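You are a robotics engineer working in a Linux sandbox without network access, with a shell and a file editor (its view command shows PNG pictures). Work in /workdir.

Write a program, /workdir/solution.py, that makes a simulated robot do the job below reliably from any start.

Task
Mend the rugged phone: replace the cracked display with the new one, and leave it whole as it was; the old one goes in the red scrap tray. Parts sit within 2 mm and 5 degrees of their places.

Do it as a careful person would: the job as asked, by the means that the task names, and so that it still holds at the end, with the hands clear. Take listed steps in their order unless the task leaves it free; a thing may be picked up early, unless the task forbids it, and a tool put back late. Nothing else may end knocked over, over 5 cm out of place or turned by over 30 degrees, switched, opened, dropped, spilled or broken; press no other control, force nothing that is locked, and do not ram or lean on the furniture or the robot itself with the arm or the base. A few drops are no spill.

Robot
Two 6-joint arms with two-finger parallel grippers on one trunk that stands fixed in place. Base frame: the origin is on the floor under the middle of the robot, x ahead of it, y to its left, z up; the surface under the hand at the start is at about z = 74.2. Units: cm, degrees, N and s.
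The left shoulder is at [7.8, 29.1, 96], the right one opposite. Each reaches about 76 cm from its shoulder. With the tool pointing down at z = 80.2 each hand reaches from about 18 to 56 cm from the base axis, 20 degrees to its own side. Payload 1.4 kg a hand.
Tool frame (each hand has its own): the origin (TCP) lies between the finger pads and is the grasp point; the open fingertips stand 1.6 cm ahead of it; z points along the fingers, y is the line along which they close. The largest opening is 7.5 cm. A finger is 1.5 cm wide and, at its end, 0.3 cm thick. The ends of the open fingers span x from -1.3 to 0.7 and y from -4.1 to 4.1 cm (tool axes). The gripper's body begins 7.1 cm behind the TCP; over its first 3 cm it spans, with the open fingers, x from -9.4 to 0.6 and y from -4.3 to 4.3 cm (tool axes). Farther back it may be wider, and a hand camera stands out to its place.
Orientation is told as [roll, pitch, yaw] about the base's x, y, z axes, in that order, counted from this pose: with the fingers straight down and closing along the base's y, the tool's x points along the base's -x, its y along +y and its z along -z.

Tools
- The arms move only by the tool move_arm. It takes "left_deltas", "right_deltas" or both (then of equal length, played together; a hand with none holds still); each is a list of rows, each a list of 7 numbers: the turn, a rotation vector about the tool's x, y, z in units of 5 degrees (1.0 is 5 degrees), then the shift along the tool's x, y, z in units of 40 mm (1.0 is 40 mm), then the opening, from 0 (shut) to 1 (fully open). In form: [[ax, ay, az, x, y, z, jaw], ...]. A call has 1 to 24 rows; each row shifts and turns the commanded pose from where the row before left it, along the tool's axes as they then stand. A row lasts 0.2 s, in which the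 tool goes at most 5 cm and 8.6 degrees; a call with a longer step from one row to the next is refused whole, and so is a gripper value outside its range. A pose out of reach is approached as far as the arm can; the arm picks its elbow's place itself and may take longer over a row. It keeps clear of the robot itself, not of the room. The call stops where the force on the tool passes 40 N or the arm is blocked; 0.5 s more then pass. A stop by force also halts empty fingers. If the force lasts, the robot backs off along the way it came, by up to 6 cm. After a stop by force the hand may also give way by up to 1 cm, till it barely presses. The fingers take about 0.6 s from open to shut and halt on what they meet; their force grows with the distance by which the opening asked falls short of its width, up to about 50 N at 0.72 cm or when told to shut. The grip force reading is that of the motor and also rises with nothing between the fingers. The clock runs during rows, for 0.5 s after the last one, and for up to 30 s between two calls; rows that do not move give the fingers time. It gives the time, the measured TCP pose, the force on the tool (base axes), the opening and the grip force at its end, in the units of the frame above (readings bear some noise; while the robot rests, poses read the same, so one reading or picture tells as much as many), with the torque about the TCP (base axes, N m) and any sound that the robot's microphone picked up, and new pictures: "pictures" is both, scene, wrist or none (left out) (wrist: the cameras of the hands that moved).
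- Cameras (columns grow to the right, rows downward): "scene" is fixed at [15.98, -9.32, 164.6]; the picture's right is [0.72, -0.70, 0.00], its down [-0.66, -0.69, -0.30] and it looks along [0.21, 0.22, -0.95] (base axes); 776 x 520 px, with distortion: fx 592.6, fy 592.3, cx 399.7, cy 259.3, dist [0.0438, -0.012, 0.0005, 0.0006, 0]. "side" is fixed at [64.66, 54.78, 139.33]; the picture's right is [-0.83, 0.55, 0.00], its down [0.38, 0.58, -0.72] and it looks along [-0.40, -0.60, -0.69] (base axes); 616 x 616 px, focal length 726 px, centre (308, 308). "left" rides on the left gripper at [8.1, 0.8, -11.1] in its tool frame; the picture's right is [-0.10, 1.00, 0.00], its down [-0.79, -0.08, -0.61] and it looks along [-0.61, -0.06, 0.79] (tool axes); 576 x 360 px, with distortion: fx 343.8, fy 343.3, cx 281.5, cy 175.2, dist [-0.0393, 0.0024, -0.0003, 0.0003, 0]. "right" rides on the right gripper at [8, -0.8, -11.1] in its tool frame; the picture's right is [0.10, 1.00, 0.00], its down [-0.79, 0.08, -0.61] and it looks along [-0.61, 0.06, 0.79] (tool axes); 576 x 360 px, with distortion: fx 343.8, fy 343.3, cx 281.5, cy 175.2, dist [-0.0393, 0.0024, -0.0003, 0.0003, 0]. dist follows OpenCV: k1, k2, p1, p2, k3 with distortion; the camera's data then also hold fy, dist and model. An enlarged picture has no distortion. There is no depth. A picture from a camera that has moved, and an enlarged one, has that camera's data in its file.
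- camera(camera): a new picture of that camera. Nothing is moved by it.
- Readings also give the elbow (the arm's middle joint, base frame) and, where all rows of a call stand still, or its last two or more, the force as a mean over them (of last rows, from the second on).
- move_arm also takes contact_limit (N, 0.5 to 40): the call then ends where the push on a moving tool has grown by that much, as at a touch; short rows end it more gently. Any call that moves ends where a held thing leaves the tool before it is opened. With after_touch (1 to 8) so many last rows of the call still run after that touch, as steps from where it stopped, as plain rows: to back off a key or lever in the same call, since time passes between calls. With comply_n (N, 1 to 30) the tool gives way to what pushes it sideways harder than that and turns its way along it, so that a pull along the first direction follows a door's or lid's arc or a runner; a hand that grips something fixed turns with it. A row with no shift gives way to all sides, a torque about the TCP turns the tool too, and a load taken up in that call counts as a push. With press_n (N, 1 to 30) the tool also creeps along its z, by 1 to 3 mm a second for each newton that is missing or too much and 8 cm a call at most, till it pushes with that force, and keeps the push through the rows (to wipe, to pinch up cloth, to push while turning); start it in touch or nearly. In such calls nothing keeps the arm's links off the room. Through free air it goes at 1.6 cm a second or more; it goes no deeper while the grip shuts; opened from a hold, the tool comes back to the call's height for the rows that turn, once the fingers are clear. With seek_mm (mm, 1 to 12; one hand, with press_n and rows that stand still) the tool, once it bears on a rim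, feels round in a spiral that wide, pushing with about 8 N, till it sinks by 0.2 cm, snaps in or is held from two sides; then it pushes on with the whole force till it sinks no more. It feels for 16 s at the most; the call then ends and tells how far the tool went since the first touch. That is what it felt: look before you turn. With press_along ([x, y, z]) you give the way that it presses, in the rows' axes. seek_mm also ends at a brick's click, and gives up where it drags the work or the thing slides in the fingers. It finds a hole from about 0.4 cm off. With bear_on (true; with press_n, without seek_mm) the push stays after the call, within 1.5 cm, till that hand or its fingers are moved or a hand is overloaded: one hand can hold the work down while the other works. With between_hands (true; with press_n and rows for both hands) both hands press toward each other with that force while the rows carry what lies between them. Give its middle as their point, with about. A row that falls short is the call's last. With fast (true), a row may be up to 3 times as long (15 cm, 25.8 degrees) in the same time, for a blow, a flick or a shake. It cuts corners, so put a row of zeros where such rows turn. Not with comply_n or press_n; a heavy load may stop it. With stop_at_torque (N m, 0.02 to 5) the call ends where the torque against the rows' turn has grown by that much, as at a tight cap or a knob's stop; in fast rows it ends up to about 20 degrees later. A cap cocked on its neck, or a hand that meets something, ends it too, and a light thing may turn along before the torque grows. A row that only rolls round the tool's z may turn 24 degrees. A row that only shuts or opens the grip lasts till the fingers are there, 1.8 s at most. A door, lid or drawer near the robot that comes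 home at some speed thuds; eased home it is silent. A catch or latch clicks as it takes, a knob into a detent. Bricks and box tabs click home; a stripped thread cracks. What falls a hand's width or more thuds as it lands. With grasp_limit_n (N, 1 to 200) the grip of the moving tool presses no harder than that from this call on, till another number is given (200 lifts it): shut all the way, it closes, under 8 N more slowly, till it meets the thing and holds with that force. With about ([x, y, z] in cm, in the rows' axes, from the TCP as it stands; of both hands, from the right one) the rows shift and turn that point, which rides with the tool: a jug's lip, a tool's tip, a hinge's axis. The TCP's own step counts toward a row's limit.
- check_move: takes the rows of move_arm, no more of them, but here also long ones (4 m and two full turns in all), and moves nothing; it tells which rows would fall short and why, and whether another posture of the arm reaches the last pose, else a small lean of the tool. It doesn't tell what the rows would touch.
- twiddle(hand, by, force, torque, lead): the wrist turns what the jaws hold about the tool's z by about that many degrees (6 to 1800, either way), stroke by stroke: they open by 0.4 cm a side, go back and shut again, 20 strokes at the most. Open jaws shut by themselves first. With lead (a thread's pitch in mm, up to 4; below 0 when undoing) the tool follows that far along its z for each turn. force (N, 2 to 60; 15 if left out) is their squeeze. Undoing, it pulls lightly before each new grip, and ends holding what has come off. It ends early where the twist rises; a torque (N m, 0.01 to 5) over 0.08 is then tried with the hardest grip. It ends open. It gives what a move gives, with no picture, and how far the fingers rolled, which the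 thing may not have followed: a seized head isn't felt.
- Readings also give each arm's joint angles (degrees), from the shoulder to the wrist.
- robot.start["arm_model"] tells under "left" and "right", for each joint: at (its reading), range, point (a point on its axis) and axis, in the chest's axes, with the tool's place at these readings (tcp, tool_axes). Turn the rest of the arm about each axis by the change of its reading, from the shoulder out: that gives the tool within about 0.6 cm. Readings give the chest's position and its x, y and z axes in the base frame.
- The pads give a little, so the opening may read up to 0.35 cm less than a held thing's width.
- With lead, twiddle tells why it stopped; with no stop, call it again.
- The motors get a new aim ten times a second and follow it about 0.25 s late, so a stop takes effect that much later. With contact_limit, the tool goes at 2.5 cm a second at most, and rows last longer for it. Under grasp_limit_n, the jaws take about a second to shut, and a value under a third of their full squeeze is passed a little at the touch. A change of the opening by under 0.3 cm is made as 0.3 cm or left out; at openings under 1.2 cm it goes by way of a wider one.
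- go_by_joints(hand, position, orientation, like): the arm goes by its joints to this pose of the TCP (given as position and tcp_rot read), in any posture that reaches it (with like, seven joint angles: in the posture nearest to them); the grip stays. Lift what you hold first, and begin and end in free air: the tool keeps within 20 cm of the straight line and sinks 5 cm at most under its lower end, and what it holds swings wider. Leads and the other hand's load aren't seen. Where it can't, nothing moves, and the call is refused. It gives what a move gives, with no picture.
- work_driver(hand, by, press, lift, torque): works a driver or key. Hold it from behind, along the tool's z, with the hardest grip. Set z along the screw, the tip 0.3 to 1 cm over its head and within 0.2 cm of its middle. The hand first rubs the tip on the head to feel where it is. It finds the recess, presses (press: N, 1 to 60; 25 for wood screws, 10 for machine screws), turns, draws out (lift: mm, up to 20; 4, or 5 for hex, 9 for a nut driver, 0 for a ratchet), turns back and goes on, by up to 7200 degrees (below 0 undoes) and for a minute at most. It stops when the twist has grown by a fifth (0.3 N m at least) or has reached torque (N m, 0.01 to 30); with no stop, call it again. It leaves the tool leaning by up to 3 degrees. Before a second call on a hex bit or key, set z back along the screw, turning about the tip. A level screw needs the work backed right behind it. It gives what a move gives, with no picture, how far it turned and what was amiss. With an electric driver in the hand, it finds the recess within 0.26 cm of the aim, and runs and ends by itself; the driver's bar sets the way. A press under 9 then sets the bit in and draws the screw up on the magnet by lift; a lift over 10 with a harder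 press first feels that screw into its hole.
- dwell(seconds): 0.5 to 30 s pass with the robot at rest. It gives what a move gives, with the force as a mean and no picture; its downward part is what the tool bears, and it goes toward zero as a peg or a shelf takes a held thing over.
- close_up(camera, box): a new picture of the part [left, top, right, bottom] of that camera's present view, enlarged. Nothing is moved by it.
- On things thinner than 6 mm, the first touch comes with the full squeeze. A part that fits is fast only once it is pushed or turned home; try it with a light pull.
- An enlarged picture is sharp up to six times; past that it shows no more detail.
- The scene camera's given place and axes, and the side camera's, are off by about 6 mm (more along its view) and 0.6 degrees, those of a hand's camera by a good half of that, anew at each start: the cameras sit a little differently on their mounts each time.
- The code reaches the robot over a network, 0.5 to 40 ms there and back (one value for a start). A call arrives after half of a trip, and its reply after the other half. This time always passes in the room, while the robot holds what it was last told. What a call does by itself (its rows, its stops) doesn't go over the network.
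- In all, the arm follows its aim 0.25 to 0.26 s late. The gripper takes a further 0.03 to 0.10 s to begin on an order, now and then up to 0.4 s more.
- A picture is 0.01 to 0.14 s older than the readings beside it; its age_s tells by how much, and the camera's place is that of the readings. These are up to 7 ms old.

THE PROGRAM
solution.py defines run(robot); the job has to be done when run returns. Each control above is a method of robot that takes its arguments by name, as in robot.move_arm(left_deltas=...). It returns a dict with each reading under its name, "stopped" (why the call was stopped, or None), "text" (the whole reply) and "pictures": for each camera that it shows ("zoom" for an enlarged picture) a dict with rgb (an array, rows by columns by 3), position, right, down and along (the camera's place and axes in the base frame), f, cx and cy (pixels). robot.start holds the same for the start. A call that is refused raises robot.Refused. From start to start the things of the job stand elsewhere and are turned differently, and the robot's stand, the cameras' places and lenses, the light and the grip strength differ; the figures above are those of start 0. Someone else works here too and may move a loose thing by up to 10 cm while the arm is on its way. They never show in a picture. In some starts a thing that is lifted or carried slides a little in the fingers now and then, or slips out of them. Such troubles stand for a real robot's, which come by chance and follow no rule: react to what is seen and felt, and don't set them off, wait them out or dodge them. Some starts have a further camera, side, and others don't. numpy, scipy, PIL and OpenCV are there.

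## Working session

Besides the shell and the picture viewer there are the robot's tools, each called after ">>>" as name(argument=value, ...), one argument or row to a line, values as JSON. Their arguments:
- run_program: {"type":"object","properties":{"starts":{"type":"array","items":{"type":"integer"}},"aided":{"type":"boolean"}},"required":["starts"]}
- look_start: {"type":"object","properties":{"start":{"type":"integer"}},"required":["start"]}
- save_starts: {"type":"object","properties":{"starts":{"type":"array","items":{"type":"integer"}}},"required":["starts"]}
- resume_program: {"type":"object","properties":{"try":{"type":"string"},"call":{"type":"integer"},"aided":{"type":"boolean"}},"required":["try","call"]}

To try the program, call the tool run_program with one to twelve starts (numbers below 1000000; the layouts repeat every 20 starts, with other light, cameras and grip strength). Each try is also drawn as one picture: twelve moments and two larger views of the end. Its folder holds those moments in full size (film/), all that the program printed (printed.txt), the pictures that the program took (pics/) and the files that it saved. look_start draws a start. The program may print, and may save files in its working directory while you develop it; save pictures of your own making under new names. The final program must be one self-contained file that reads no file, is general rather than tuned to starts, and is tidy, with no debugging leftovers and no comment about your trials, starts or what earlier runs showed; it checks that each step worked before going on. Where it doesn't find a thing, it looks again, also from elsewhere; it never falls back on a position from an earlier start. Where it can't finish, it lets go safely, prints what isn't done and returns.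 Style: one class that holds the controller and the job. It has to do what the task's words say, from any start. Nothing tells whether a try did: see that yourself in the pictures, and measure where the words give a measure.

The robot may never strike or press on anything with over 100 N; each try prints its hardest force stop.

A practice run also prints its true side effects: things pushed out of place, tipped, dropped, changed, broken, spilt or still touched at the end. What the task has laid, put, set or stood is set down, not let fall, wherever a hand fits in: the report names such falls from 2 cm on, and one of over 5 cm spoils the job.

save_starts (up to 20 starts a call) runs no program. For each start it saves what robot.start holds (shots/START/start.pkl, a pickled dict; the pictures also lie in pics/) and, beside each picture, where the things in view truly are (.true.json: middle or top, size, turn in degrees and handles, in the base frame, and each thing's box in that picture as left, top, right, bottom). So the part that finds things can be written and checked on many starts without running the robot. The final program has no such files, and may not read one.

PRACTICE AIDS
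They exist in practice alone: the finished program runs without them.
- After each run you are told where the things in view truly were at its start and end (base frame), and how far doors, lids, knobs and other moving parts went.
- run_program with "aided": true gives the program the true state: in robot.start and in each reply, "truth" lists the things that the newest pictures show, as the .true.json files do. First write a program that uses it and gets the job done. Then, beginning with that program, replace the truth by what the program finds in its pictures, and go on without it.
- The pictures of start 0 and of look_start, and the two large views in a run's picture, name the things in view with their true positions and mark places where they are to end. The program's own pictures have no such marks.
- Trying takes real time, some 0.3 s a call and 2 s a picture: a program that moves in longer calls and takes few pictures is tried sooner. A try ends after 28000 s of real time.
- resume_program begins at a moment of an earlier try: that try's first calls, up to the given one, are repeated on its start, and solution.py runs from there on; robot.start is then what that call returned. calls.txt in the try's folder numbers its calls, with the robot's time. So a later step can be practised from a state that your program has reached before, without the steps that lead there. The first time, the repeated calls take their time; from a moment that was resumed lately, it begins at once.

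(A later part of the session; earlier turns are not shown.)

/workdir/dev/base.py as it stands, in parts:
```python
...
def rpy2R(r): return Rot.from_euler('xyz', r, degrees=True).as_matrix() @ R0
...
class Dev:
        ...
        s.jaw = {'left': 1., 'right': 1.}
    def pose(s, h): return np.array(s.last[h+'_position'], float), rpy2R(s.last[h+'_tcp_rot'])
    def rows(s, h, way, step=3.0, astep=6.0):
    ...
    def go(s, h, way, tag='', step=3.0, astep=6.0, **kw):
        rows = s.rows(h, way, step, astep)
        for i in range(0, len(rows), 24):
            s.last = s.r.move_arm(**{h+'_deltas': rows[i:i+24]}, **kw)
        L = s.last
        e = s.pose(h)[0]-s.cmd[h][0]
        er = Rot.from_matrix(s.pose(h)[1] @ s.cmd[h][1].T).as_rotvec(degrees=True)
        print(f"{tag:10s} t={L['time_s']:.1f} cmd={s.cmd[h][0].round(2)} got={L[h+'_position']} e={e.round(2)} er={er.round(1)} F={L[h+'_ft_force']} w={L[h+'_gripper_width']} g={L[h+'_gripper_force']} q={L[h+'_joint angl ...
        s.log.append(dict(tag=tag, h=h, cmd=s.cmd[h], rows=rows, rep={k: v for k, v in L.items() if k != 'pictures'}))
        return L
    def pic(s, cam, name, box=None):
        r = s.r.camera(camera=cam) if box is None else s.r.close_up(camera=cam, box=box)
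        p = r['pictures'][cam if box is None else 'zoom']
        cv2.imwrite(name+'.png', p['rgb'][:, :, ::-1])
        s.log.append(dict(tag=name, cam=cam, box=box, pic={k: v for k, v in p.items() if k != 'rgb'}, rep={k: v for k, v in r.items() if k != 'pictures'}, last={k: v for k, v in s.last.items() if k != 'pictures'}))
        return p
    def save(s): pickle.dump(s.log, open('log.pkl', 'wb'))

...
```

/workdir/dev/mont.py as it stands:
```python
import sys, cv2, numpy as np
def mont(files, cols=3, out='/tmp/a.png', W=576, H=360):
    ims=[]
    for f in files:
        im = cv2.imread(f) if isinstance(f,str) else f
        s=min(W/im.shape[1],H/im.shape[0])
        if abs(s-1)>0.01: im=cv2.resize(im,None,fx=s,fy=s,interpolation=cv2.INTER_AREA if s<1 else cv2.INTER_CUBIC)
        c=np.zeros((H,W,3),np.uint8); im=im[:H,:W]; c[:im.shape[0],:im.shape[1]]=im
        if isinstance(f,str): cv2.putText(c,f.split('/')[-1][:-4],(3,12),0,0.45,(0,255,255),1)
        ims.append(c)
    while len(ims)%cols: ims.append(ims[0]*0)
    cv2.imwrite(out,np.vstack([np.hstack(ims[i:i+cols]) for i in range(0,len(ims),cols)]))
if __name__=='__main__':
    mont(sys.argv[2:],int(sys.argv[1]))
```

```bash
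cd /workdir; cat > dev/vis0.py <<'E'
import numpy as np, cv2
from scipy.spatial.transform import Rotation as Rot
def T_of(p, R=None):
    T = np.eye(4); T[:3, 3] = p
    if R is not None: T[:3, :3] = R
    return T
def inv(T): return T_of(-T[:3, :3].T @ T[:3, 3], T[:3, :3].T)
def app(T, X): return np.asarray(X) @ T[:3, :3].T + T[:3, 3]
def twist(v): return T_of(v[:3], Rot.from_rotvec(v[3:], degrees=True).as_matrix())
def untwist(T): return np.r_[T[:3, 3], Rot.from_matrix(T[:3, :3]).as_rotvec(degrees=True)]
COLOUR = dict(mat=(118,138,120), blue=(38,61,102), yellow=(148,151,44), orange=(203,97,28), grey=(88,90,88),
              black=(20,20,20), glass=(18,18,18), metal=(150,152,150), finger=(42,42,42), red=(140,55,50), body=(55,57,58), white=(200,200,195), pcb=(30,90,50))
MATS = list(COLOUR)
def feat(rgb):
    l = np.log(np.asarray(rgb, np.float32)+14)
    return np.stack([0.6*l.mean(-1), l[..., 0]-l[..., 1], (l[..., 0]+l[..., 1])/2-l[..., 2]], -1)
FEAT = feat([COLOUR[m] for m in MATS])
ANG = np.arange(16)*np.pi/8
NORMALS = np.r_[np.c_[np.cos(ANG), np.sin(ANG), 0*ANG], [[0, 0, 1], [0, 0, -1]]]
class Solid:
    def __init__(s, mat, x, y, z, r=0., track=True):
        s.mat = MATS.index(mat); s.track = track
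        s.c = np.array([np.mean(x), np.mean(y), np.mean(z)]); s.h = np.array([np.ptp(x), np.ptp(y), np.ptp(z)])/2; s.r = r
        s.n = NORMALS
        s.d = s.n @ s.c + np.abs(s.n) @ (s.h-[r, r, 0]) + np.r_[np.full(16, r), 0, 0]
    def counts(s, step): return [max(1, int(2*(s.h[0]-s.r)/step)) if s.h[0]-s.r > .05 else 0, max(1, int(2*(s.h[1]-s.r)/step)) if s.h[1]-s.r > .05 else 0, int(np.ceil(s.r*1.57/step*1.5))]
    def edges(s, cnt):
        a, b = s.h[0]-s.r, s.h[1]-s.r; P = []; N = []
        for k in range(4):
            n = np.array([np.cos(k*np.pi/2), np.sin(k*np.pi/2)]).round(); t = np.array([-n[1], n[0]])
            out, half, m = (a, b, cnt[1]) if k % 2 == 0 else (b, a, cnt[0])
            for u in (np.arange(m)+.5)/max(m, 1)*2-1: P.append(n*(out+s.r)+t*half*u); N.append(n)
            for u in (np.arange(cnt[2])+.5)/max(cnt[2], 1)*np.pi/2:
                v = n*np.cos(u)+t*np.sin(u); P.append(n*out+t*half+v*s.r); N.append(v)
        P = np.array(P); N = np.array(N); one = np.ones(len(P))
        X = np.r_[np.c_[P, one*s.h[2]], np.c_[P, -one*s.h[2]]]+s.c
        T = np.c_[-N[:, 1], N[:, 0], 0*one]
        return X, np.r_[T, T]
class Hull:
    track = False
    def __init__(s, mat, pts):
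        from scipy.spatial import ConvexHull
        e = np.unique(ConvexHull(pts).equations.round(5), axis=0); e = np.resize(e, (18, 4))
        s.mat = MATS.index(mat); s.n = e[:, :3]; s.d = -e[:, 3]
def fingers(w, m=0.12):
    out = []
    for sg in (1, -1):
        lv = [(1.6+m, -.45, .3), (0.2, -1.75, .65), (-2., -3.7, 1.7), (-7.1, -9.4, 4.2)]
        for a, b in zip(lv, lv[1:]):
            out.append(Hull('finger', [[x, sg*y, z] for z, x0, th in (a, b) for x in (x0-m, .65+m) for y in (w/2-m, w/2+th+m)]))
    out.append(Solid('finger', (-9.6, .8), (-6, 6), (-12, -6.5), track=False))
    return out
class View:
    def __init__(s, p):
        rgb = p['rgb']; s.f = p['f']; s.c = np.array([p['cx'], p['cy']])-.5
        if 'dist' in p:
            K = np.array([[s.f, 0, s.c[0]], [0, p['fy'], s.c[1]], [0, 0, 1]]); K2 = K.copy(); K2[1, 1] = s.f
            rgb = cv2.undistort(rgb, K, np.array(p['dist']), None, K2)
        s.rgb = rgb.astype(np.float32); s.size = np.array(rgb.shape[1::-1])
        s.T = T_of(p['position'], Rot.from_matrix(np.c_[p['right'], p['down'], p['along']]).as_matrix())
    def px(s, Xc): return Xc[..., :2]/Xc[..., 2:]*s.f+s.c
    def rays(s, uv): return np.c_[(uv-s.c)/s.f, np.ones(len(uv))]
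    def at(s, uv):
        m = uv.astype(np.float32)
        return cv2.remap(s.rgb, m[..., 0], m[..., 1], cv2.INTER_LINEAR, borderMode=cv2.BORDER_REPLICATE)
def cast(view, scene, uv):
    """scene: list of (solids, pose in the camera). Returns depth, solid number, material, face."""
    D = view.rays(uv).astype(np.float32); best = np.full(len(uv), 1e3); who = np.full(len(uv), -1); mat = np.zeros(len(uv), int); face = mat.copy(); k = 0
    for solids, T in scene:
        for so in solids:
            n = so.n @ T[:3, :3].T; d = so.d+n @ T[:3, 3]
            den = D @ n.T.astype(np.float32); den[den == 0] = 1e-9; t = d.astype(np.float32)/den
            en = np.where(den < 0, t, -1e3); f = en.argmax(1); t0 = en.max(1); t1 = np.where(den > 0, t, 1e3).min(1)
            hit = (t0 < t1) & (t0 > 0) & (t0 < best-1e-3)
            best[hit] = t0[hit]; who[hit] = k; mat[hit] = so.mat; face[hit] = f[hit]; k += 1
    return best, who, mat, face
def samples(view, scene, body, step=.25, cnts=None, wide=3.5):
    solids, T = scene[body]; k0 = sum(len(s[0]) for s in scene[:body])
    X = []; TT = []; own = []
    for i, so in enumerate(solids):
        if so.track:
            x, t = so.edges(so.counts(step)); X.append(x); TT.append(t); own += [k0+i]*len(x)
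    X = np.concatenate(X); TT = np.concatenate(TT); own = np.array(own); idx = np.arange(len(X))
    Xc = app(T, X); uv = view.px(Xc); tg = view.px(app(T, X+.01*TT))-uv
    ok = (Xc[:, 2] > 1) & (uv > 5).all(1) & (uv < view.size-6).all(1)
    X, Xc, uv, tg, own, idx = X[ok], Xc[ok], uv[ok], tg[ok], own[ok], idx[ok]
    if not len(X): return None
    tg /= np.linalg.norm(tg, axis=1)[:, None]+1e-9; nr = np.c_[-tg[:, 1], tg[:, 0]]
    offs = np.array([-wide, -1., 1., wide])
    dep, who, mat, face = [a.reshape(4, -1) for a in cast(view, scene, (uv+offs[:, None, None]*nr).reshape(-1, 2))]
    near = (who[1:3] == own) & (np.abs(dep[1:3]-Xc[:, 2]) < .12+4*Xc[:, 2]/view.f)
    fi = MATS.index('finger')
    ok = near.any(0) & (mat[0] == mat[1]) & (mat[2] == mat[3]) & (mat[1] != mat[2]) & (mat != fi).all(0)
    ok &= np.linalg.norm(FEAT[mat[2]]-FEAT[mat[1]], axis=1) > .2
    return dict(X=X[ok], uv=uv[ok], nr=nr[ok], a=mat[1][ok], b=mat[2][ok], idx=idx[ok])
def measure(view, S, reach):
    t = np.arange(-reach-4, reach+4.01, .5); nr = S['nr']; tg = np.c_[nr[:, 1], -nr[:, 0]]
    base = S['uv'][:, None]+t[None, :, None]*nr[:, None]
    prof = sum(view.at(base+k*tg[:, None]) for k in (-1.5, 0, 1.5))/3
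    F = feat(prof); e = FEAT[S['b']]-FEAT[S['a']]; size = np.linalg.norm(e, axis=1); e = e/size[:, None]
    G = F[:, 8:]-F[:, :-8]; G = G[:, 4:-4]; tt = t[8:-8]
    pr = np.einsum('ntk,nk->nt', G, e); cs = pr/(np.linalg.norm(G, axis=2)+1e-3)
    sc = np.sqrt(np.clip(pr/size[:, None], 0, 1.5))*np.clip(cs, 0, 1)**3
    j = (sc*(1-.35*(tt/reach)**2)).argmax(1); n = np.arange(len(j)); q = sc[n, j]
    for _ in range(2):
        w = prof[n[:, None], np.clip(j[:, None]+8+np.arange(-6, 7), 0, len(t)-1)]
        A = w[:, :2].mean(1); B = w[:, -2:].mean(1); d = B-A
        u = np.einsum('ntk,nk->nt', w-A[:, None], d)/((d*d).sum(1)[:, None]+1e-3)
        off = t[np.clip(j+8, 0, len(t)-1)]+(.5-np.clip(u[:, 1:-1], -.2, 1.2)).sum(1)*.5
        j = np.clip(np.round((off-tt[0])*2).astype(int), 0, len(tt)-1)
    return S['uv']+off[:, None]*nr, q
def solve(view, S, M, q, T, prior, scale, pivot):
    T0, sd = prior
    for it in range(6):
        Xc = app(T, S['X']); r = ((view.px(Xc)-M)*S['nr']).sum(1)
        g = np.c_[S['nr'], -(S['nr']*Xc[:, :2]).sum(1)/Xc[:, 2]]*view.f/Xc[:, 2:]; g = g @ T[:3, :3]
        J = np.c_[g, np.cross(S['X']-pivot, g)*np.pi/180]
        w = (q > .35)*q/(1+(r/scale)**2)**2/max(scale, .7)**2
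        e = untwist(T_of(-pivot) @ inv(T0) @ T @ T_of(pivot))
        H = J.T @ (J*w[:, None])+np.diag(1/sd**2)
        d = -np.linalg.solve(H, J.T @ (w*r)+e/sd**2)
        T = T @ T_of(pivot) @ twist(d) @ T_of(-pivot)
    return T, r, H
def coarse(view, S, reach):
    k = 3; small = cv2.GaussianBlur(feat(cv2.resize(view.rgb, None, fx=1/k, fy=1/k, interpolation=cv2.INTER_AREA)), (0, 0), .8)
    g = np.arange(-reach, reach+1, k); sh = np.stack(np.meshgrid(g, g), -1).reshape(-1, 2)
    sel = np.linspace(0, len(S['uv'])-1, min(150, len(S['uv']))).astype(int); uv, nr = S['uv'][sel], S['nr'][sel]
    e = FEAT[S['b'][sel]]-FEAT[S['a'][sel]]; size = np.linalg.norm(e, axis=1); e /= size[:, None]
    def at(o):
        m = ((uv[None]+sh[:, None]+o*nr+.5)/k-.5).astype(np.float32)
        return cv2.remap(small, m[..., 0], m[..., 1], cv2.INTER_LINEAR, borderMode=cv2.BORDER_REPLICATE)
    G = at(5)-at(-5); pr = (G*e).sum(2); cs = pr/(np.linalg.norm(G, axis=2)+.02)
    sc = (np.sqrt(np.clip(pr/size, 0, 1))*np.clip(cs, 0, 1)**3).mean(1)
    return sh[sc.argmax()], sc.max()
def draw(view, S, M=None, q=None, im=None, z=1):
    if im is None: im = cv2.resize(view.rgb.astype(np.uint8)[:, :, ::-1], None, fx=z, fy=z, interpolation=cv2.INTER_CUBIC)
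    for i, u in enumerate(S['uv']):
        good = M is None or (q[i] > .35 and abs((M[i]-u) @ S['nr'][i]) < 1)
        cv2.circle(im, tuple(np.round(((u+.5)*z-.5)*16).astype(int)), 14, (0, 255, 0) if good else (255, 0, 255), -1, cv2.LINE_AA, 4)
    return im
E
cat > dev/geo1.py <<'E'
import sys; sys.path.insert(0,'/workdir/dev')
from vis0 import *; from base import rpy2R, R2rpy; from mont import mont
import pickle
from scipy.optimize import least_squares
np.set_printoptions(precision=2,suppress=True,linewidth=150)
G=dict(px=9.3,py=4.65,pz=.8,pr=.7,wx=4.95,wy=2.25,by=3.0,bz0=2.4,bz=3.1,ux0=5.75,ux1=7.45,uy=3.3,uz=3.65,uzl=2.25,bodyy=2.85,bodyz=1.4,kx=7.7,ky=3.35,kx0=5.7,kz=1.9)
def model(g):
    S=[Solid('blue',(-g['px'],g['px']),(-g['py'],g['py']),(0,g['pz']),g['pr']),
       Solid('black',(-7.2,7.2),(-g['bodyy'],g['bodyy']),(g['bodyz'],2.4),.5),
       Solid('black',(-5,5),(-2,2),(.5,1.5),track=False),
       Solid('glass',(-5.2,5.2),(-2.5,2.5),(2.4,2.9),track=False)]
    for s in (1,-1):
        S+=[Solid('yellow',(-7.2,7.2),(s*g['wy'],s*g['by']),(2.92,g['bz'])),Solid('yellow',(-7.2,7.2),(s*2.87,s*g['by']),(g['bz0'],2.92)),Solid('yellow',(s*g['wx'],s*7.2),(-2.5,2.5),(2.92,g['bz']))]
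        m='orange' if s>0 else 'grey'
        S+=[Solid(m,(s*g['ux0'],s*g['ux1']),(-g['uy'],g['uy']),(3.1,g['uz']),.15)]
        for t in (1,-1):
            S+=[Solid(m,(s*g['ux0'],s*g['ux1']),(t*3.05,t*g['uy']),(g['uzl'],3.1),track=False)]
            S+=[Solid('black',(s*g['kx0'],s*g['kx']),(t*2.9,t*g['ky']),(g['pz'],g['kz'])),Solid('black',(s*7.3,s*g['kx']),(t*1.4,t*g['ky']),(g['pz'],g['kz'])),Solid('metal',(s*8.3,s*8.9),(t*3.65,t*4.25),(.8,.95),.3,track=False)]
    return S
def load(run,names):
    L={l['tag']:l for l in pickle.load(open(run+'/log.pkl','rb')) if 'pic' in l}; out=[]
    for n in names:
        l=L[n]; v=View(dict(l['pic'],rgb=cv2.imread(f'{run}/{n}.png')[:,:,::-1])); v.last=l['last']; v.name=n; v.cam=l['cam']
        if v.cam in('left','right'):
            v.tool=T_of(l['last'][v.cam+'_position'],rpy2R(l['last'][v.cam+'_tcp_rot'])); v.fing=(fingers(l['last'][v.cam+'_gripper_width'],.4),inv(v.T)@v.tool)
        out.append(v)
    return out
def track(v,sol,T,first=True):
    pr=(T,np.array([2,2,2,5,5,5.]))
    if first:
        S=samples(v,[(sol,T),v.fing],0); sh,sc=coarse(v,S,60)
        T=T_of([0,0,0],Rot.from_rotvec([-sh[1]/v.f,sh[0]/v.f,0]).as_matrix())@T
    for reach in ((20,12,6,3,3) if first else (4,3)):
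        S=samples(v,[(sol,T),v.fing],0); M,q=measure(v,S,reach); T,r,H=solve(v,S,M,q,T,pr,max(1,reach/2.5),np.zeros(3))
    S=samples(v,[(sol,T),v.fing],0); M,q=measure(v,S,3)
    return T,S,M,q
if __name__=='__main__':
    V=load('/workdir/runs/007_start15',[f'v{i}z' for i in range(9)]); W=T_of([38,4.5,74.2])
    Ts=[inv(v.T)@W for v in V]
    free=[k for k in G if k not in('by','bz')]
    for rnd in range(4):
        sol=model(G); R=[track(v,sol,T,rnd==0) for v,T in zip(V,Ts)]; Ts=[r[0] for r in R]
        cn=[s.counts(.25) for s in sol]
        def res(x):
            g=dict(G,**dict(zip(free,x))); X=np.concatenate([s.edges(c)[0] for s,c in zip(model(g),cn) if s.track]); o=[]
            for i,(v,(T,S,M,q)) in enumerate(zip(V,R)):
                o.append(((v.px(app(T@twist(x[len(free)+6*i:][:6]),X[S['idx']]))-M)*S['nr']).sum(1)*(q>.4))
            return np.concatenate(o+[(x[:len(free)]-[G[k] for k in free])*2])
        s=least_squares(res,np.r_[[G[k] for k in free],np.zeros(6*len(V))],loss='cauchy',f_scale=.6,max_nfev=12)
        G.update(zip(free,s.x)); Ts=[T@twist(s.x[len(free)+6*i:][:6]) for i,T in enumerate(Ts)]
        print({k:round(float(a),3) for k,a in G.items()},np.median(np.abs(s.fun)))
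    ims=[]
    for v,T in zip(V,Ts):
        T,S,M,q=track(v,model(G),T,False); ims.append(draw(v,S,M,q))
        tool=W@inv(T)@inv(v.T)@v.tool
        print(v.name,'dp',tool[:3,3]-v.tool[:3,3],'dr',Rot.from_matrix(tool[:3,:3]@v.tool[:3,:3].T).as_rotvec(degrees=True),v.last['left_joint angles'])
    mont(ims)
E
time python3 dev/geo1.py
```

```text
{'px': 9.223, 'py': 4.562, 'pz': 0.735, 'pr': 0.772, 'wx': 5.026, 'wy': 2.296, 'by': 3.0, 'bz0': 2.36, 'bz': 3.1, 'ux0': 5.824, 'ux1': 7.53, 'uy': 3.301, 'uz': 3.463, 'uzl': 2.25, 'bodyy': 3.02, 'bodyz': 1.548, 'kx': 7.782, 'ky': 3.383, 'kx0': 5.78, 'kz': 1.744} 0.2106201537709953
{'px': 9.213, 'py': 4.554, 'pz': 0.714, 'pr': 0.812, 'wx': 5.022, 'wy': 2.294, 'by': 3.0, 'bz0': 2.339, 'bz': 3.1, 'ux0': 5.823, 'ux1': 7.518, 'uy': 3.299, 'uz': 3.455, 'uzl': 2.25, 'bodyy': 3.014, 'bodyz': 1.683, 'kx': 7.777, 'ky': 3.391, 'kx0': 5.777, 'kz': 1.685} 0.21998775199882104
{'px': 9.202, 'py': 4.55, 'pz': 0.73, 'pr': 0.812, 'wx': 5.021, 'wy': 2.293, 'by': 3.0, 'bz0': 2.341, 'bz': 3.1, 'ux0': 5.821, 'ux1': 7.515, 'uy': 3.299, 'uz': 3.455, 'uzl': 2.25, 'bodyy': 3.014, 'bodyz': 1.642, 'kx': 7.77, 'ky': 3.387, 'kx0': 5.778, 'kz': 1.706} 0.20360709352366024
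{'px': 9.204, 'py': 4.55, 'pz': 0.729, 'pr': 0.812, 'wx': 5.021, 'wy': 2.293, 'by': 3.0, 'bz0': 2.344, 'bz': 3.1, 'ux0': 5.821, 'ux1': 7.515, 'uy': 3.299, 'uz': 3.456, 'uzl': 2.25, 'bodyy': 3.014, 'bodyz': 1.664, 'kx': 7.772, 'ky': 3.389, 'kx0': 5.779, 'kz': 1.706} 0.21233501555483977
v0z dp [-0.07 -0.11 -0.2 ] dr [-0.41 -1.56  0.46] [36.5, 36.0, 0.0, 73.0, 71.3, 90.5, 35.5]
v1z dp [-0.02 -0.15 -0.19] dr [-0.38 -1.45  0.58] [35.3, 42.0, 0.0, 73.0, 64.6, 90.5, 35.4]
v2z dp [ 0.44 -0.27 -0.49] dr [-0.57 -2.51  0.58] [31.6, 59.1, 0.0, 43.3, 85.5, 85.1, 31.5]
v3z dp [-0.1  -0.04  0.12] dr [-1.06 -0.5   0.82] [48.7, 17.6, 0.0, 116.6, 27.8, 110.2, 45.2]
v4z dp [-0.21 -0.08  0.05] dr [-0.76 -0.79  0.52] [39.5, 21.0, 0.0, 105.7, 42.5, 98.8, 82.6]
v5z dp [-0.33  0.04 -0.07] dr [-1.53 -0.84  0.45] [39.6, 20.2, 0.0, 109.4, 41.4, 98.7, 113.1]
v6z dp [ 0.1  -0.27  0.03] dr [-0.7  -1.11  0.97] [44.1, 27.9, 0.0, 95.0, 46.8, 98.8, -0.2]
v7z dp [-0.05 -0.48 -0.03] dr [-0.94 -1.63  1.03] [47.7, 28.0, 0.0, 96.2, 46.6, 98.9, -41.6]
v8z dp [-0.17 -0.5  -0.07] dr [-1.32 -1.26  0.87] [49.5, 26.0, 0.0, 103.0, 43.8, 99.2, -79.8]
real	0m25.294s
user	0m30.028s
sys	0m0.124s
```

View /tmp/a.png

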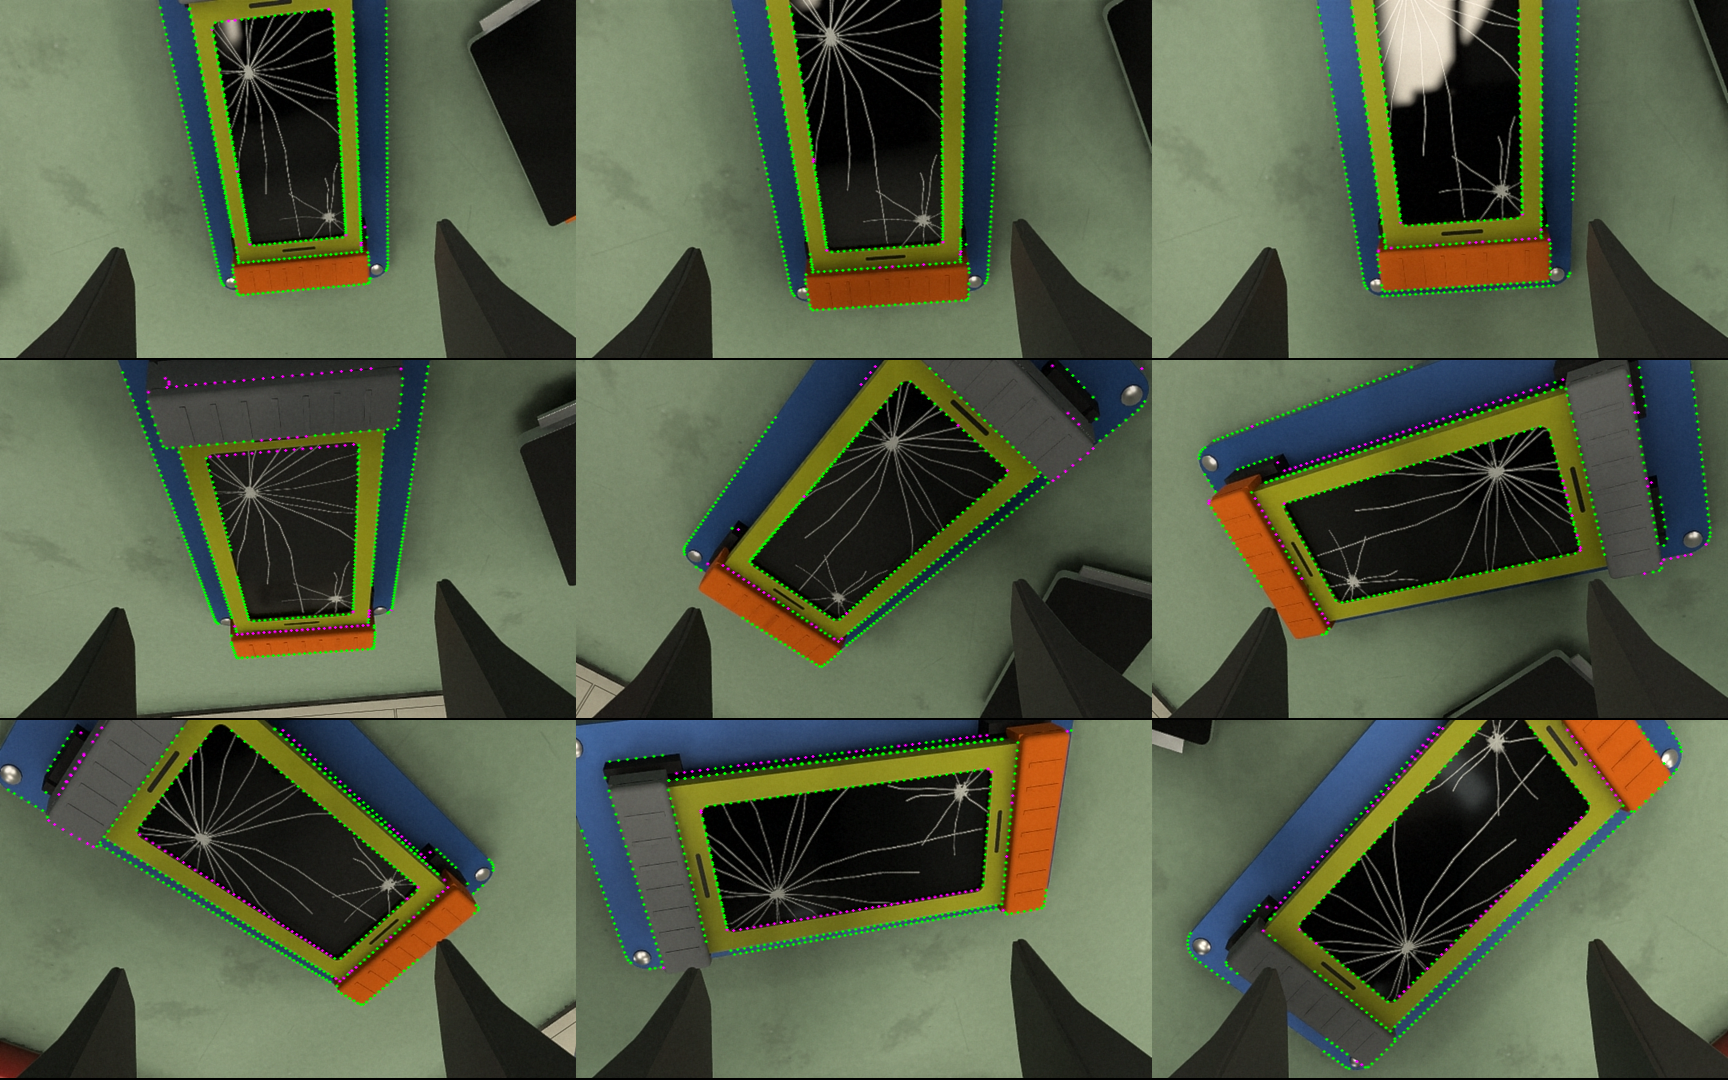

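```bash
cd /workdir; cat dev/base.py > solution.py; cat >> solution.py <<'E'
def run(robot):
    d = Dev(robot)
    still=[(None,None,None)]*4
    for h,P in (('left',[30,27,84]),('right',[28,-7,84])):
        d.go(h, [(P,rpy2R([0,0,0]),None)]+still, 'show')
        for j in (1.,.7,.4):
            d.go(h, [(None,None,j)]+still, 'jaw')
            d.pic(h,f'{h}{j}',[160,60,400,210])
        d.go(h, [(None,None,1.)]+still, 'jaw')
        d.pic(h,f'{h}a',[140,105,236,165]); d.pic(h,f'{h}b',[325,105,421,165])
    d.save()
E
```

```text
(no output)
```

>>> run_program(
  starts=[15,1,19],
)

```text
start 15: the program ran to its end; ended at 19 s after 20 calls; force stops 0; side effects: none; picture: runs/008_start15/film.png
truly, at the start (base frame, cm): rugged phone body middle [38.0, 4.5, 76.3], turned -90.0 degrees; new display middle [38.8, 16.9, 75.5], turned -63.0 degrees; phone bezel middle [38.0, 4.5, 77.0], turned -90.0 degrees; orange bumper middle [44.6, 4.5, 77.1], turned -90.0 degrees; grey bumper middle [31.4, 4.5, 77.1], turned -90.0 degrees; cracked display middle [38.0, 4.5, 76.8], turned -90.0 degrees; scrap top [38.0, -18.0, 74.6], turned -90.0 degrees; red scrap tray middle [38.0, -18.0, 75.4], turned -90.0 degrees; purple cloth middle [36.8, -43.2, 75.5], its own corners [[40.0, -36.5, 74.2], [33.7, -41.9, 74.1], [31.2, -53.6, 74.1], [47.6, -42.1, 74.1]], 25% lying open; screen rest middle [38.8, 16.9, 74.7], turned -66.0 degrees; leaflet middle [69.7, 0.6, 87.5], turned -88.0 degrees
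truly, at the end (base frame, cm): rugged phone body middle [38.0, 4.5, 76.3], turned -90.0 degrees; new display middle [38.8, 16.9, 75.5], turned -63.0 degrees; phone bezel middle [38.0, 4.5, 77.0], turned -90.0 degrees; orange bumper middle [44.6, 4.5, 77.1], turned -90.0 degrees; grey bumper middle [31.4, 4.5, 77.1], turned -90.0 degrees; cracked display middle [38.0, 4.5, 76.8], turned -90.0 degrees; scrap top [38.0, -18.0, 74.6], turned -90.0 degrees; screen rest middle [38.8, 16.9, 74.7], turned -66.0 degrees; red scrap tray middle [38.0, -18.0, 75.4], turned -90.0 degrees; purple cloth middle [36.8, -43.2, 75.5], its own corners [[40.0, -36.5, 74.2], [33.7, -41.9, 74.1], [31.2, -53.6, 74.1], [47.6, -42.1, 74.1]], 25% lying open; leaflet middle [69.7, 0.6, 87.5], turned -88.0 degrees
show       t=3.1 cmd=[30. 27. 84.] got=[30.49, 27.02, 84.53] e=[0.49 0.02 0.53] er=[-0.3 -0.9 -0.3] F=[1.3, 1.0, 1.4] w=7.49 g=0.1 q=[5.8, 11.3, 0.0, 124.1, 43.6, 89.8, 5.5] 
jaw        t=4.7 cmd=[30. 27. 84.] got=[30.47, 27.02, 84.52] e=[0.47 0.02 0.52] er=[-0.3 -0.9 -0.3] F=[0.1, 0.1, 0.9] w=7.49 g=0.0 q=[5.8, 11.3, 0.0, 124.1, 43.6, 89.8, 5.5] 
jaw        t=6.4 cmd=[30. 27. 84.] got=[30.43, 27.02, 84.5] e=[0.43 0.02 0.5 ] er=[-0.3 -0.7 -0.1] F=[-1.0, 0.7, 0.6] w=5.29 g=0.1 q=[5.8, 11.5, 0.0, 124.1, 43.7, 89.8, 5.7] 
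jaw        t=8.1 cmd=[30. 27. 84.] got=[30.46, 27.01, 84.45] e=[0.46 0.01 0.45] er=[-0.3 -0.9 -0.1] F=[0.9, 0.8, 1.4] w=2.99 g=0.0 q=[5.9, 11.4, 0.0, 124.3, 43.4, 89.8, 5.7] 
jaw        t=10.0 cmd=[30. 27. 84.] got=[30.44, 27.0, 84.41] e=[0.44 0.   0.41] er=[-0.3 -0.8 -0.2] F=[-1.0, 0.2, 1.4] w=7.45 g=0.1 q=[5.9, 11.5, 0.0, 124.3, 43.4, 89.8, 5.7] 
show       t=12.3 cmd=[28. -7. 84.] got=[28.3, -7.03, 84.82] e=[ 0.3  -0.03  0.82] er=[ 0.3 -0.7  0.6] F=[0.8, 0.4, 1.1] w=7.49 g=0.0 q=[40.9, 23.3, 0.0, 107.2, 48.8, 90.2, 40.2] 
jaw        t=13.8 cmd=[28. -7. 84.] got=[28.29, -7.04, 84.81] e=[ 0.29 -0.04  0.81] er=[ 0.3 -0.6  0.6] F=[1.5, 0.8, 1.4] w=7.49 g=0.0 q=[40.9, 23.3, 0.0, 107.2, 48.8, 90.2, 40.2] 
jaw        t=15.6 cmd=[28. -7. 84.] got=[28.27, -7.04, 84.79] e=[ 0.27 -0.04  0.79] er=[ 0.3 -0.6  0.6] F=[0.3, -1.1, 1.9] w=5.29 g=0.2 q=[40.9, 23.3, 0.0, 107.3, 48.8, 90.2, 40.2] 
jaw        t=17.3 cmd=[28. -7. 84.] got=[28.25, -7.05, 84.78] e=[ 0.25 -0.05  0.78] er=[ 0.3 -0.5  0.6] F=[0.8, -0.3, 1.5] w=2.99 g=0.0 q=[40.9, 23.3, 0.0, 107.3, 48.8, 90.2, 40.2] 
jaw        t=19.2 cmd=[28. -7. 84.] got=[28.23, -7.05, 84.78] e=[ 0.23 -0.05  0.78] er=[ 0.2 -0.6  0.6] F=[1.9, 0.0, 0.9] w=7.49 g=0.1 q=[40.9, 23.3, 0.0, 107.3, 48.8, 90.2, 40.4]

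start 1: the program ran to its end; ended at 19 s after 20 calls; force stops 0; side effects: none; picture: runs/008_start1/film.png
truly, at the start (base frame, cm): rugged phone body middle [43.0, -0.5, 76.3], turned -90.0 degrees; new display middle [34.1, 13.3, 75.5], turned -62.0 degrees; phone bezel middle [43.0, -0.5, 77.0], turned -90.0 degrees; orange bumper middle [49.6, -0.5, 77.1], turned -90.0 degrees; grey bumper middle [36.4, -0.5, 77.1], turned -90.0 degrees; cracked display middle [43.0, -0.5, 76.8], turned -90.0 degrees; scrap top [43.0, -23.0, 74.6], turned -90.0 degrees; screen rest middle [34.1, 13.3, 74.7], turned -65.0 degrees; red scrap tray middle [43.0, -23.0, 75.4], turned -90.0 degrees; purple cloth middle [41.8, -48.2, 75.5], its own corners [[45.0, -41.5, 74.2], [38.7, -46.9, 74.1], [36.2, -58.6, 74.1], [52.6, -47.1, 74.1]], 25% lying open; leaflet middle [71.5, 6.6, 87.5], turned -84.0 degrees
truly, at the end (base frame, cm): rugged phone body middle [43.0, -0.5, 76.3], turned -90.0 degrees; new display middle [34.1, 13.3, 75.5], turned -62.0 degrees; phone bezel middle [43.0, -0.5, 77.0], turned -90.0 degrees; orange bumper middle [49.6, -0.5, 77.1], turned -90.0 degrees; grey bumper middle [36.4, -0.5, 77.1], turned -90.0 degrees; cracked display middle [43.0, -0.5, 76.8], turned -90.0 degrees; scrap top [43.0, -23.0, 74.6], turned -90.0 degrees; screen rest middle [34.1, 13.3, 74.7], turned -65.0 degrees; red scrap tray middle [43.0, -23.0, 75.4], turned -90.0 degrees; purple cloth middle [41.8, -48.2, 75.5], its own corners [[45.0, -41.5, 74.2], [38.7, -46.9, 74.1], [36.2, -58.6, 74.1], [52.6, -47.1, 74.1]], 25% lying open; leaflet middle [71.5, 6.6, 87.5], turned -84.0 degrees
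show       t=2.7 cmd=[30. 27. 84.] got=[30.3, 26.66, 84.38] e=[ 0.3  -0.34  0.38] er=[-0.2 -0.5  0.3] F=[-0.7, -1.0, 1.0] w=7.51 g=0.0 q=[6.5, 11.6, 0.0, 124.2, 43.7, 89.8, 6.8] 
jaw        t=4.2 cmd=[30. 27. 84.] got=[30.28, 26.67, 84.37] e=[ 0.28 -0.33  0.37] er=[-0.2 -0.5  0.3] F=[0.6, -1.4, 0.5] w=7.51 g=0.0 q=[6.5, 11.6, 0.0, 124.3, 43.7, 89.8, 6.8] 
jaw        t=6.0 cmd=[30. 27. 84.] got=[30.27, 26.67, 84.36] e=[ 0.27 -0.33  0.36] er=[-0.3 -0.4  0.2] F=[1.4, -1.7, 1.6] w=5.29 g=0.1 q=[6.5, 11.6, 0.0, 124.3, 43.6, 89.8, 6.7] 
jaw        t=7.7 cmd=[30. 27. 84.] got=[30.25, 26.68, 84.35] e=[ 0.25 -0.32  0.35] er=[-0.3 -0.4  0.2] F=[0.4, -0.4, 0.4] w=3.0 g=0.1 q=[6.5, 11.6, 0.0, 124.3, 43.6, 89.8, 6.6] 
jaw        t=9.5 cmd=[30. 27. 84.] got=[30.22, 26.7, 84.36] e=[ 0.22 -0.3   0.36] er=[-0.3 -0.4  0.2] F=[1.4, 0.5, 0.4] w=7.47 g=0.0 q=[6.4, 11.6, 0.0, 124.3, 43.6, 89.8, 6.7] 
show       t=12.2 cmd=[28. -7. 84.] got=[28.17, -6.93, 84.74] e=[0.17 0.07 0.74] er=[ 1.1 -0.1  0.7] F=[0.8, -0.6, 1.2] w=7.51 g=0.0 q=[40.7, 23.2, 0.0, 107.6, 48.4, 89.2, 40.0] 
jaw        t=13.7 cmd=[28. -7. 84.] got=[28.16, -6.94, 84.73] e=[0.16 0.06 0.73] er=[ 1.1 -0.1  0.7] F=[0.1, -0.8, 1.1] w=7.51 g=0.1 q=[40.7, 23.2, 0.0, 107.6, 48.4, 89.2, 40.0] 
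jaw        t=15.5 cmd=[28. -7. 84.] got=[28.15, -6.95, 84.72] e=[0.15 0.05 0.72] er=[ 1.  -0.1  0.7] F=[0.4, 0.0, 1.5] w=5.29 g=0.1 q=[40.7, 23.3, 0.0, 107.6, 48.4, 89.3, 40.0] 
jaw        t=17.2 cmd=[28. -7. 84.] got=[28.14, -6.97, 84.7] e=[0.14 0.03 0.7 ] er=[ 1.  -0.1  0.7] F=[0.3, 0.3, 1.9] w=3.0 g=0.0 q=[40.7, 23.3, 0.0, 107.6, 48.4, 89.4, 40.0] 
jaw        t=19.1 cmd=[28. -7. 84.] got=[28.14, -6.96, 84.7] e=[0.14 0.04 0.7 ] er=[ 0.9 -0.1  0.7] F=[-0.1, -0.4, 1.9] w=7.47 g=0.1 q=[40.7, 23.3, 0.0, 107.7, 48.4, 89.4, 40.0]

start 19: the program ran to its end; ended at 20 s after 20 calls; force stops 0; side effects: none; picture: runs/008_start19/film.png
truly, at the start (base frame, cm): rugged phone body middle [43.0, -0.5, 76.3], turned -90.0 degrees; new display middle [44.5, 12.2, 75.5], turned -101.0 degrees; phone bezel middle [43.0, -0.5, 77.0], turned -90.0 degrees; orange bumper middle [49.6, -0.5, 77.1], turned -90.0 degrees; grey bumper middle [36.4, -0.5, 77.1], turned -90.0 degrees; cracked display middle [43.0, -0.5, 76.8], turned -90.0 degrees; scrap top [43.0, -23.0, 74.6], turned -90.0 degrees; red scrap tray middle [43.0, -23.0, 75.4], turned -90.0 degrees; screen rest middle [44.5, 12.2, 74.7], turned -104.0 degrees; leaflet middle [64.8, -8.1, 87.5], turned -94.0 degrees; purple cloth middle [41.8, -48.2, 75.5], its own corners [[45.0, -41.5, 74.2], [38.7, -46.9, 74.1], [36.2, -58.6, 74.1], [52.6, -47.1, 74.1]], 25% lying open
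truly, at the end (base frame, cm): rugged phone body middle [43.0, -0.5, 76.3], turned -90.0 degrees; new display middle [44.5, 12.2, 75.5], turned -101.0 degrees; phone bezel middle [43.0, -0.5, 77.0], turned -90.0 degrees; orange bumper middle [49.6, -0.5, 77.1], turned -90.0 degrees; grey bumper middle [36.4, -0.5, 77.1], turned -90.0 degrees; cracked display middle [43.0, -0.5, 76.8], turned -90.0 degrees; scrap top [43.0, -23.0, 74.6], turned -90.0 degrees; red scrap tray middle [43.0, -23.0, 75.4], turned -90.0 degrees; screen rest middle [44.5, 12.2, 74.7], turned -104.0 degrees; leaflet middle [64.8, -8.1, 87.5], turned -94.0 degrees; purple cloth middle [41.8, -48.2, 75.5], its own corners [[45.0, -41.5, 74.2], [38.7, -46.9, 74.1], [36.2, -58.6, 74.1], [52.6, -47.1, 74.1]], 25% lying open
show       t=3.1 cmd=[30. 27. 84.] got=[30.2, 26.91, 84.5] e=[ 0.2  -0.09  0.5 ] er=[-0.1 -0.7  0.4] F=[-0.3, -0.4, 2.0] w=7.51 g=0.1 q=[6.1, 11.1, 0.0, 124.5, 43.7, 90.0, 6.5] 
jaw        t=4.7 cmd=[30. 27. 84.] got=[30.19, 26.92, 84.49] e=[ 0.19 -0.08  0.49] er=[-0.1 -0.6  0.4] F=[0.9, 0.3, 1.3] w=7.51 g=0.1 q=[6.1, 11.1, 0.0, 124.6, 43.7, 90.0, 6.5] 
jaw        t=6.4 cmd=[30. 27. 84.] got=[30.18, 26.94, 84.48] e=[ 0.18 -0.06  0.48] er=[-0.1 -0.6  0.4] F=[-0.6, -0.4, 1.7] w=5.29 g=0.1 q=[6.1, 11.1, 0.0, 124.6, 43.7, 90.0, 6.4] 
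jaw        t=8.2 cmd=[30. 27. 84.] got=[30.16, 26.95, 84.47] e=[ 0.16 -0.05  0.47] er=[-0.1 -0.6  0.3] F=[0.4, 0.1, 1.3] w=3.0 g=0.0 q=[6.1, 11.1, 0.0, 124.6, 43.7, 90.0, 6.3] 
jaw        t=10.1 cmd=[30. 27. 84.] got=[30.15, 26.96, 84.45] e=[ 0.15 -0.04  0.45] er=[-0.1 -0.6  0.3] F=[0.1, 0.4, 0.7] w=7.47 g=0.1 q=[6.0, 11.1, 0.0, 124.6, 43.7, 90.0, 6.3] 
show       t=12.9 cmd=[28. -7. 84.] got=[28.35, -6.77, 84.74] e=[0.35 0.23 0.74] er=[ 0.9 -0.4  0.4] F=[1.2, 0.7, 1.3] w=7.51 g=0.1 q=[40.8, 23.5, 0.0, 107.1, 48.4, 89.6, 40.4] 
jaw        t=14.4 cmd=[28. -7. 84.] got=[28.33, -6.78, 84.73] e=[0.33 0.22 0.73] er=[ 0.9 -0.4  0.4] F=[1.5, 0.2, 0.7] w=7.51 g=0.0 q=[40.8, 23.5, 0.0, 107.1, 48.4, 89.6, 40.4] 
jaw        t=16.2 cmd=[28. -7. 84.] got=[28.34, -6.77, 84.7] e=[0.34 0.23 0.7 ] er=[ 1.  -0.4  0.4] F=[0.3, -0.1, 1.9] w=5.29 g=0.1 q=[40.8, 23.5, 0.0, 107.2, 48.3, 89.5, 40.4] 
jaw        t=17.9 cmd=[28. -7. 84.] got=[28.32, -6.79, 84.69] e=[0.32 0.21 0.69] er=[ 0.9 -0.4  0.4] F=[0.2, 0.2, 1.6] w=3.0 g=0.1 q=[40.8, 23.5, 0.0, 107.2, 48.3, 89.5, 40.4] 
jaw        t=19.9 cmd=[28. -7. 84.] got=[28.27, -6.81, 84.67] e=[0.27 0.19 0.67] er=[ 0.9 -0.3  0.4] F=[-0.1, -0.1, 1.3] w=7.44 g=0.0 q=[40.8, 23.6, 0.0, 107.3, 48.3, 89.5, 40.4]
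```

```bash
cd /workdir; ls -d runs/*; cd runs/008*; python3 ../../dev/mont.py 3 lefta.png leftb.png left1.0.png righta.png rightb.png right0.4.png
```

```text
runs/002_start15
runs/003_start15
runs/004_start15
runs/005_start15
runs/006_start15
runs/007_start15
runs/008_start1
runs/008_start15
runs/008_start19bash: cd: too many arguments
python3.13: can't open file '/workdir/../../dev/mont.py': [Errno 2] No such file or directory
```

View /tmp/a.png

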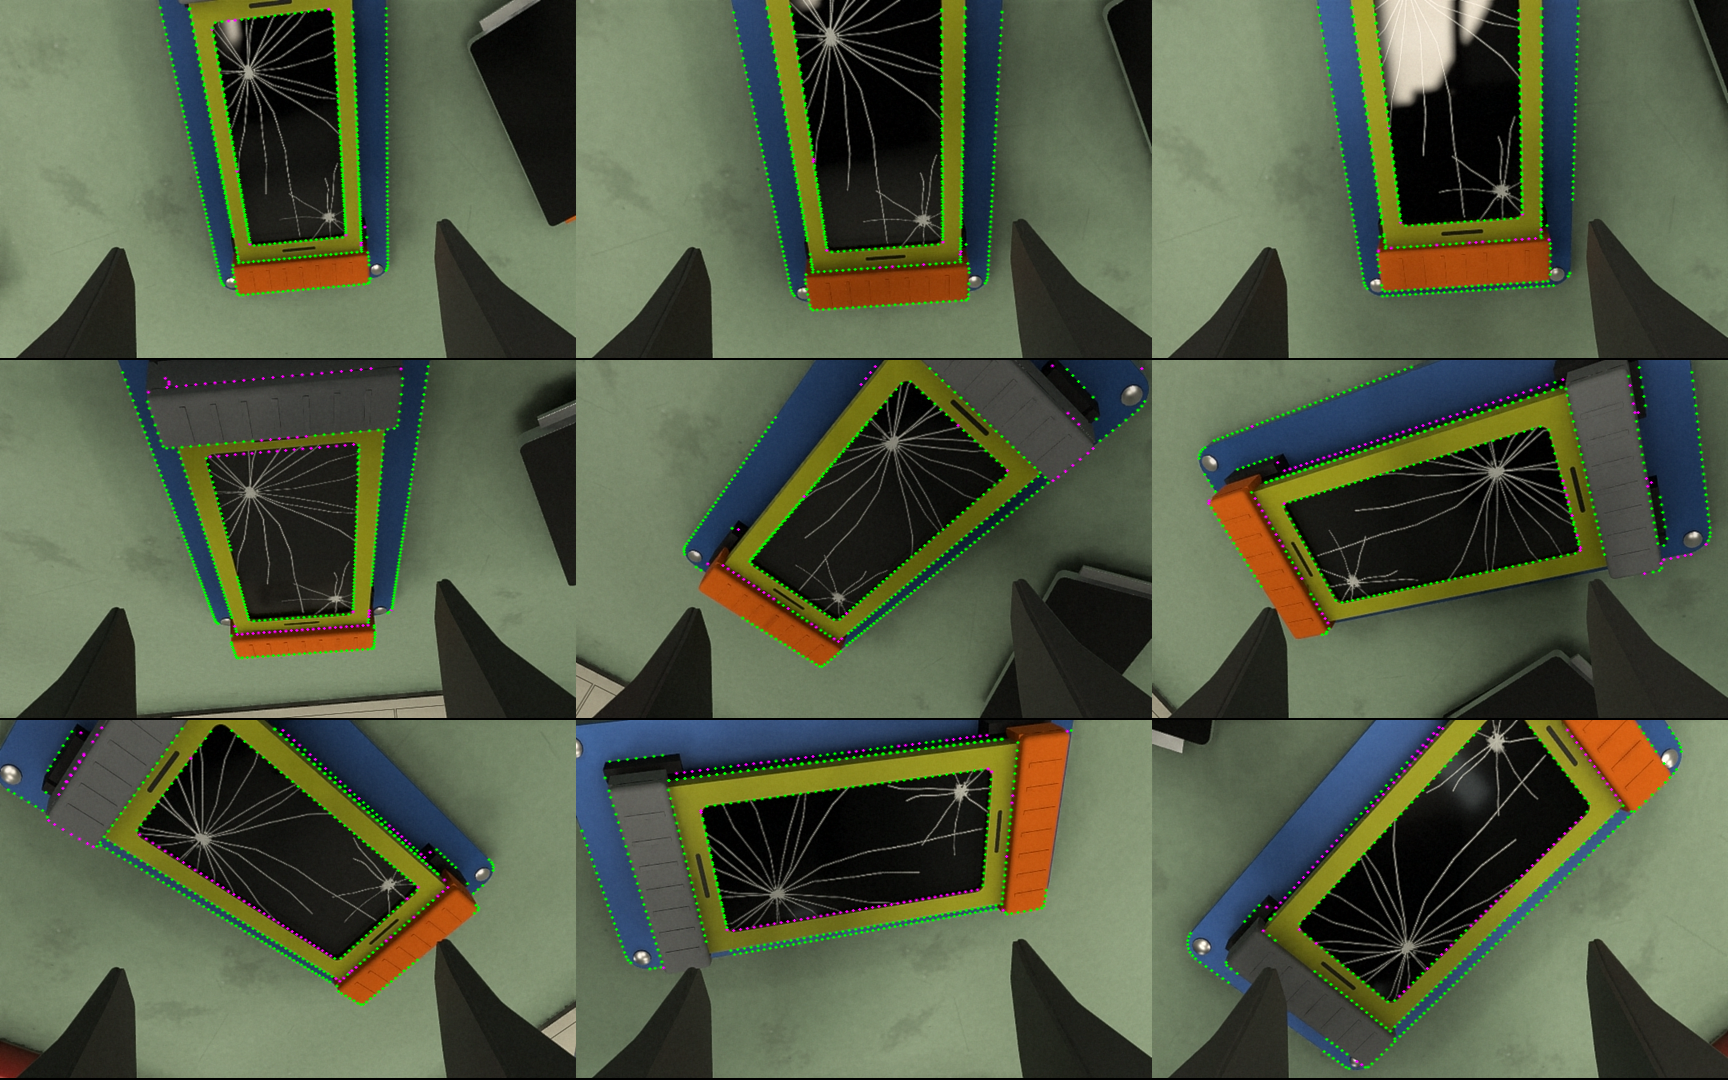

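```bash
rm -f /tmp/a.png; cd /workdir/runs/008_start15; python3 ../../dev/mont.py 3 lefta.png leftb.png left1.0.png righta.png rightb.png right0.4.png
```

```text
(no output)
```

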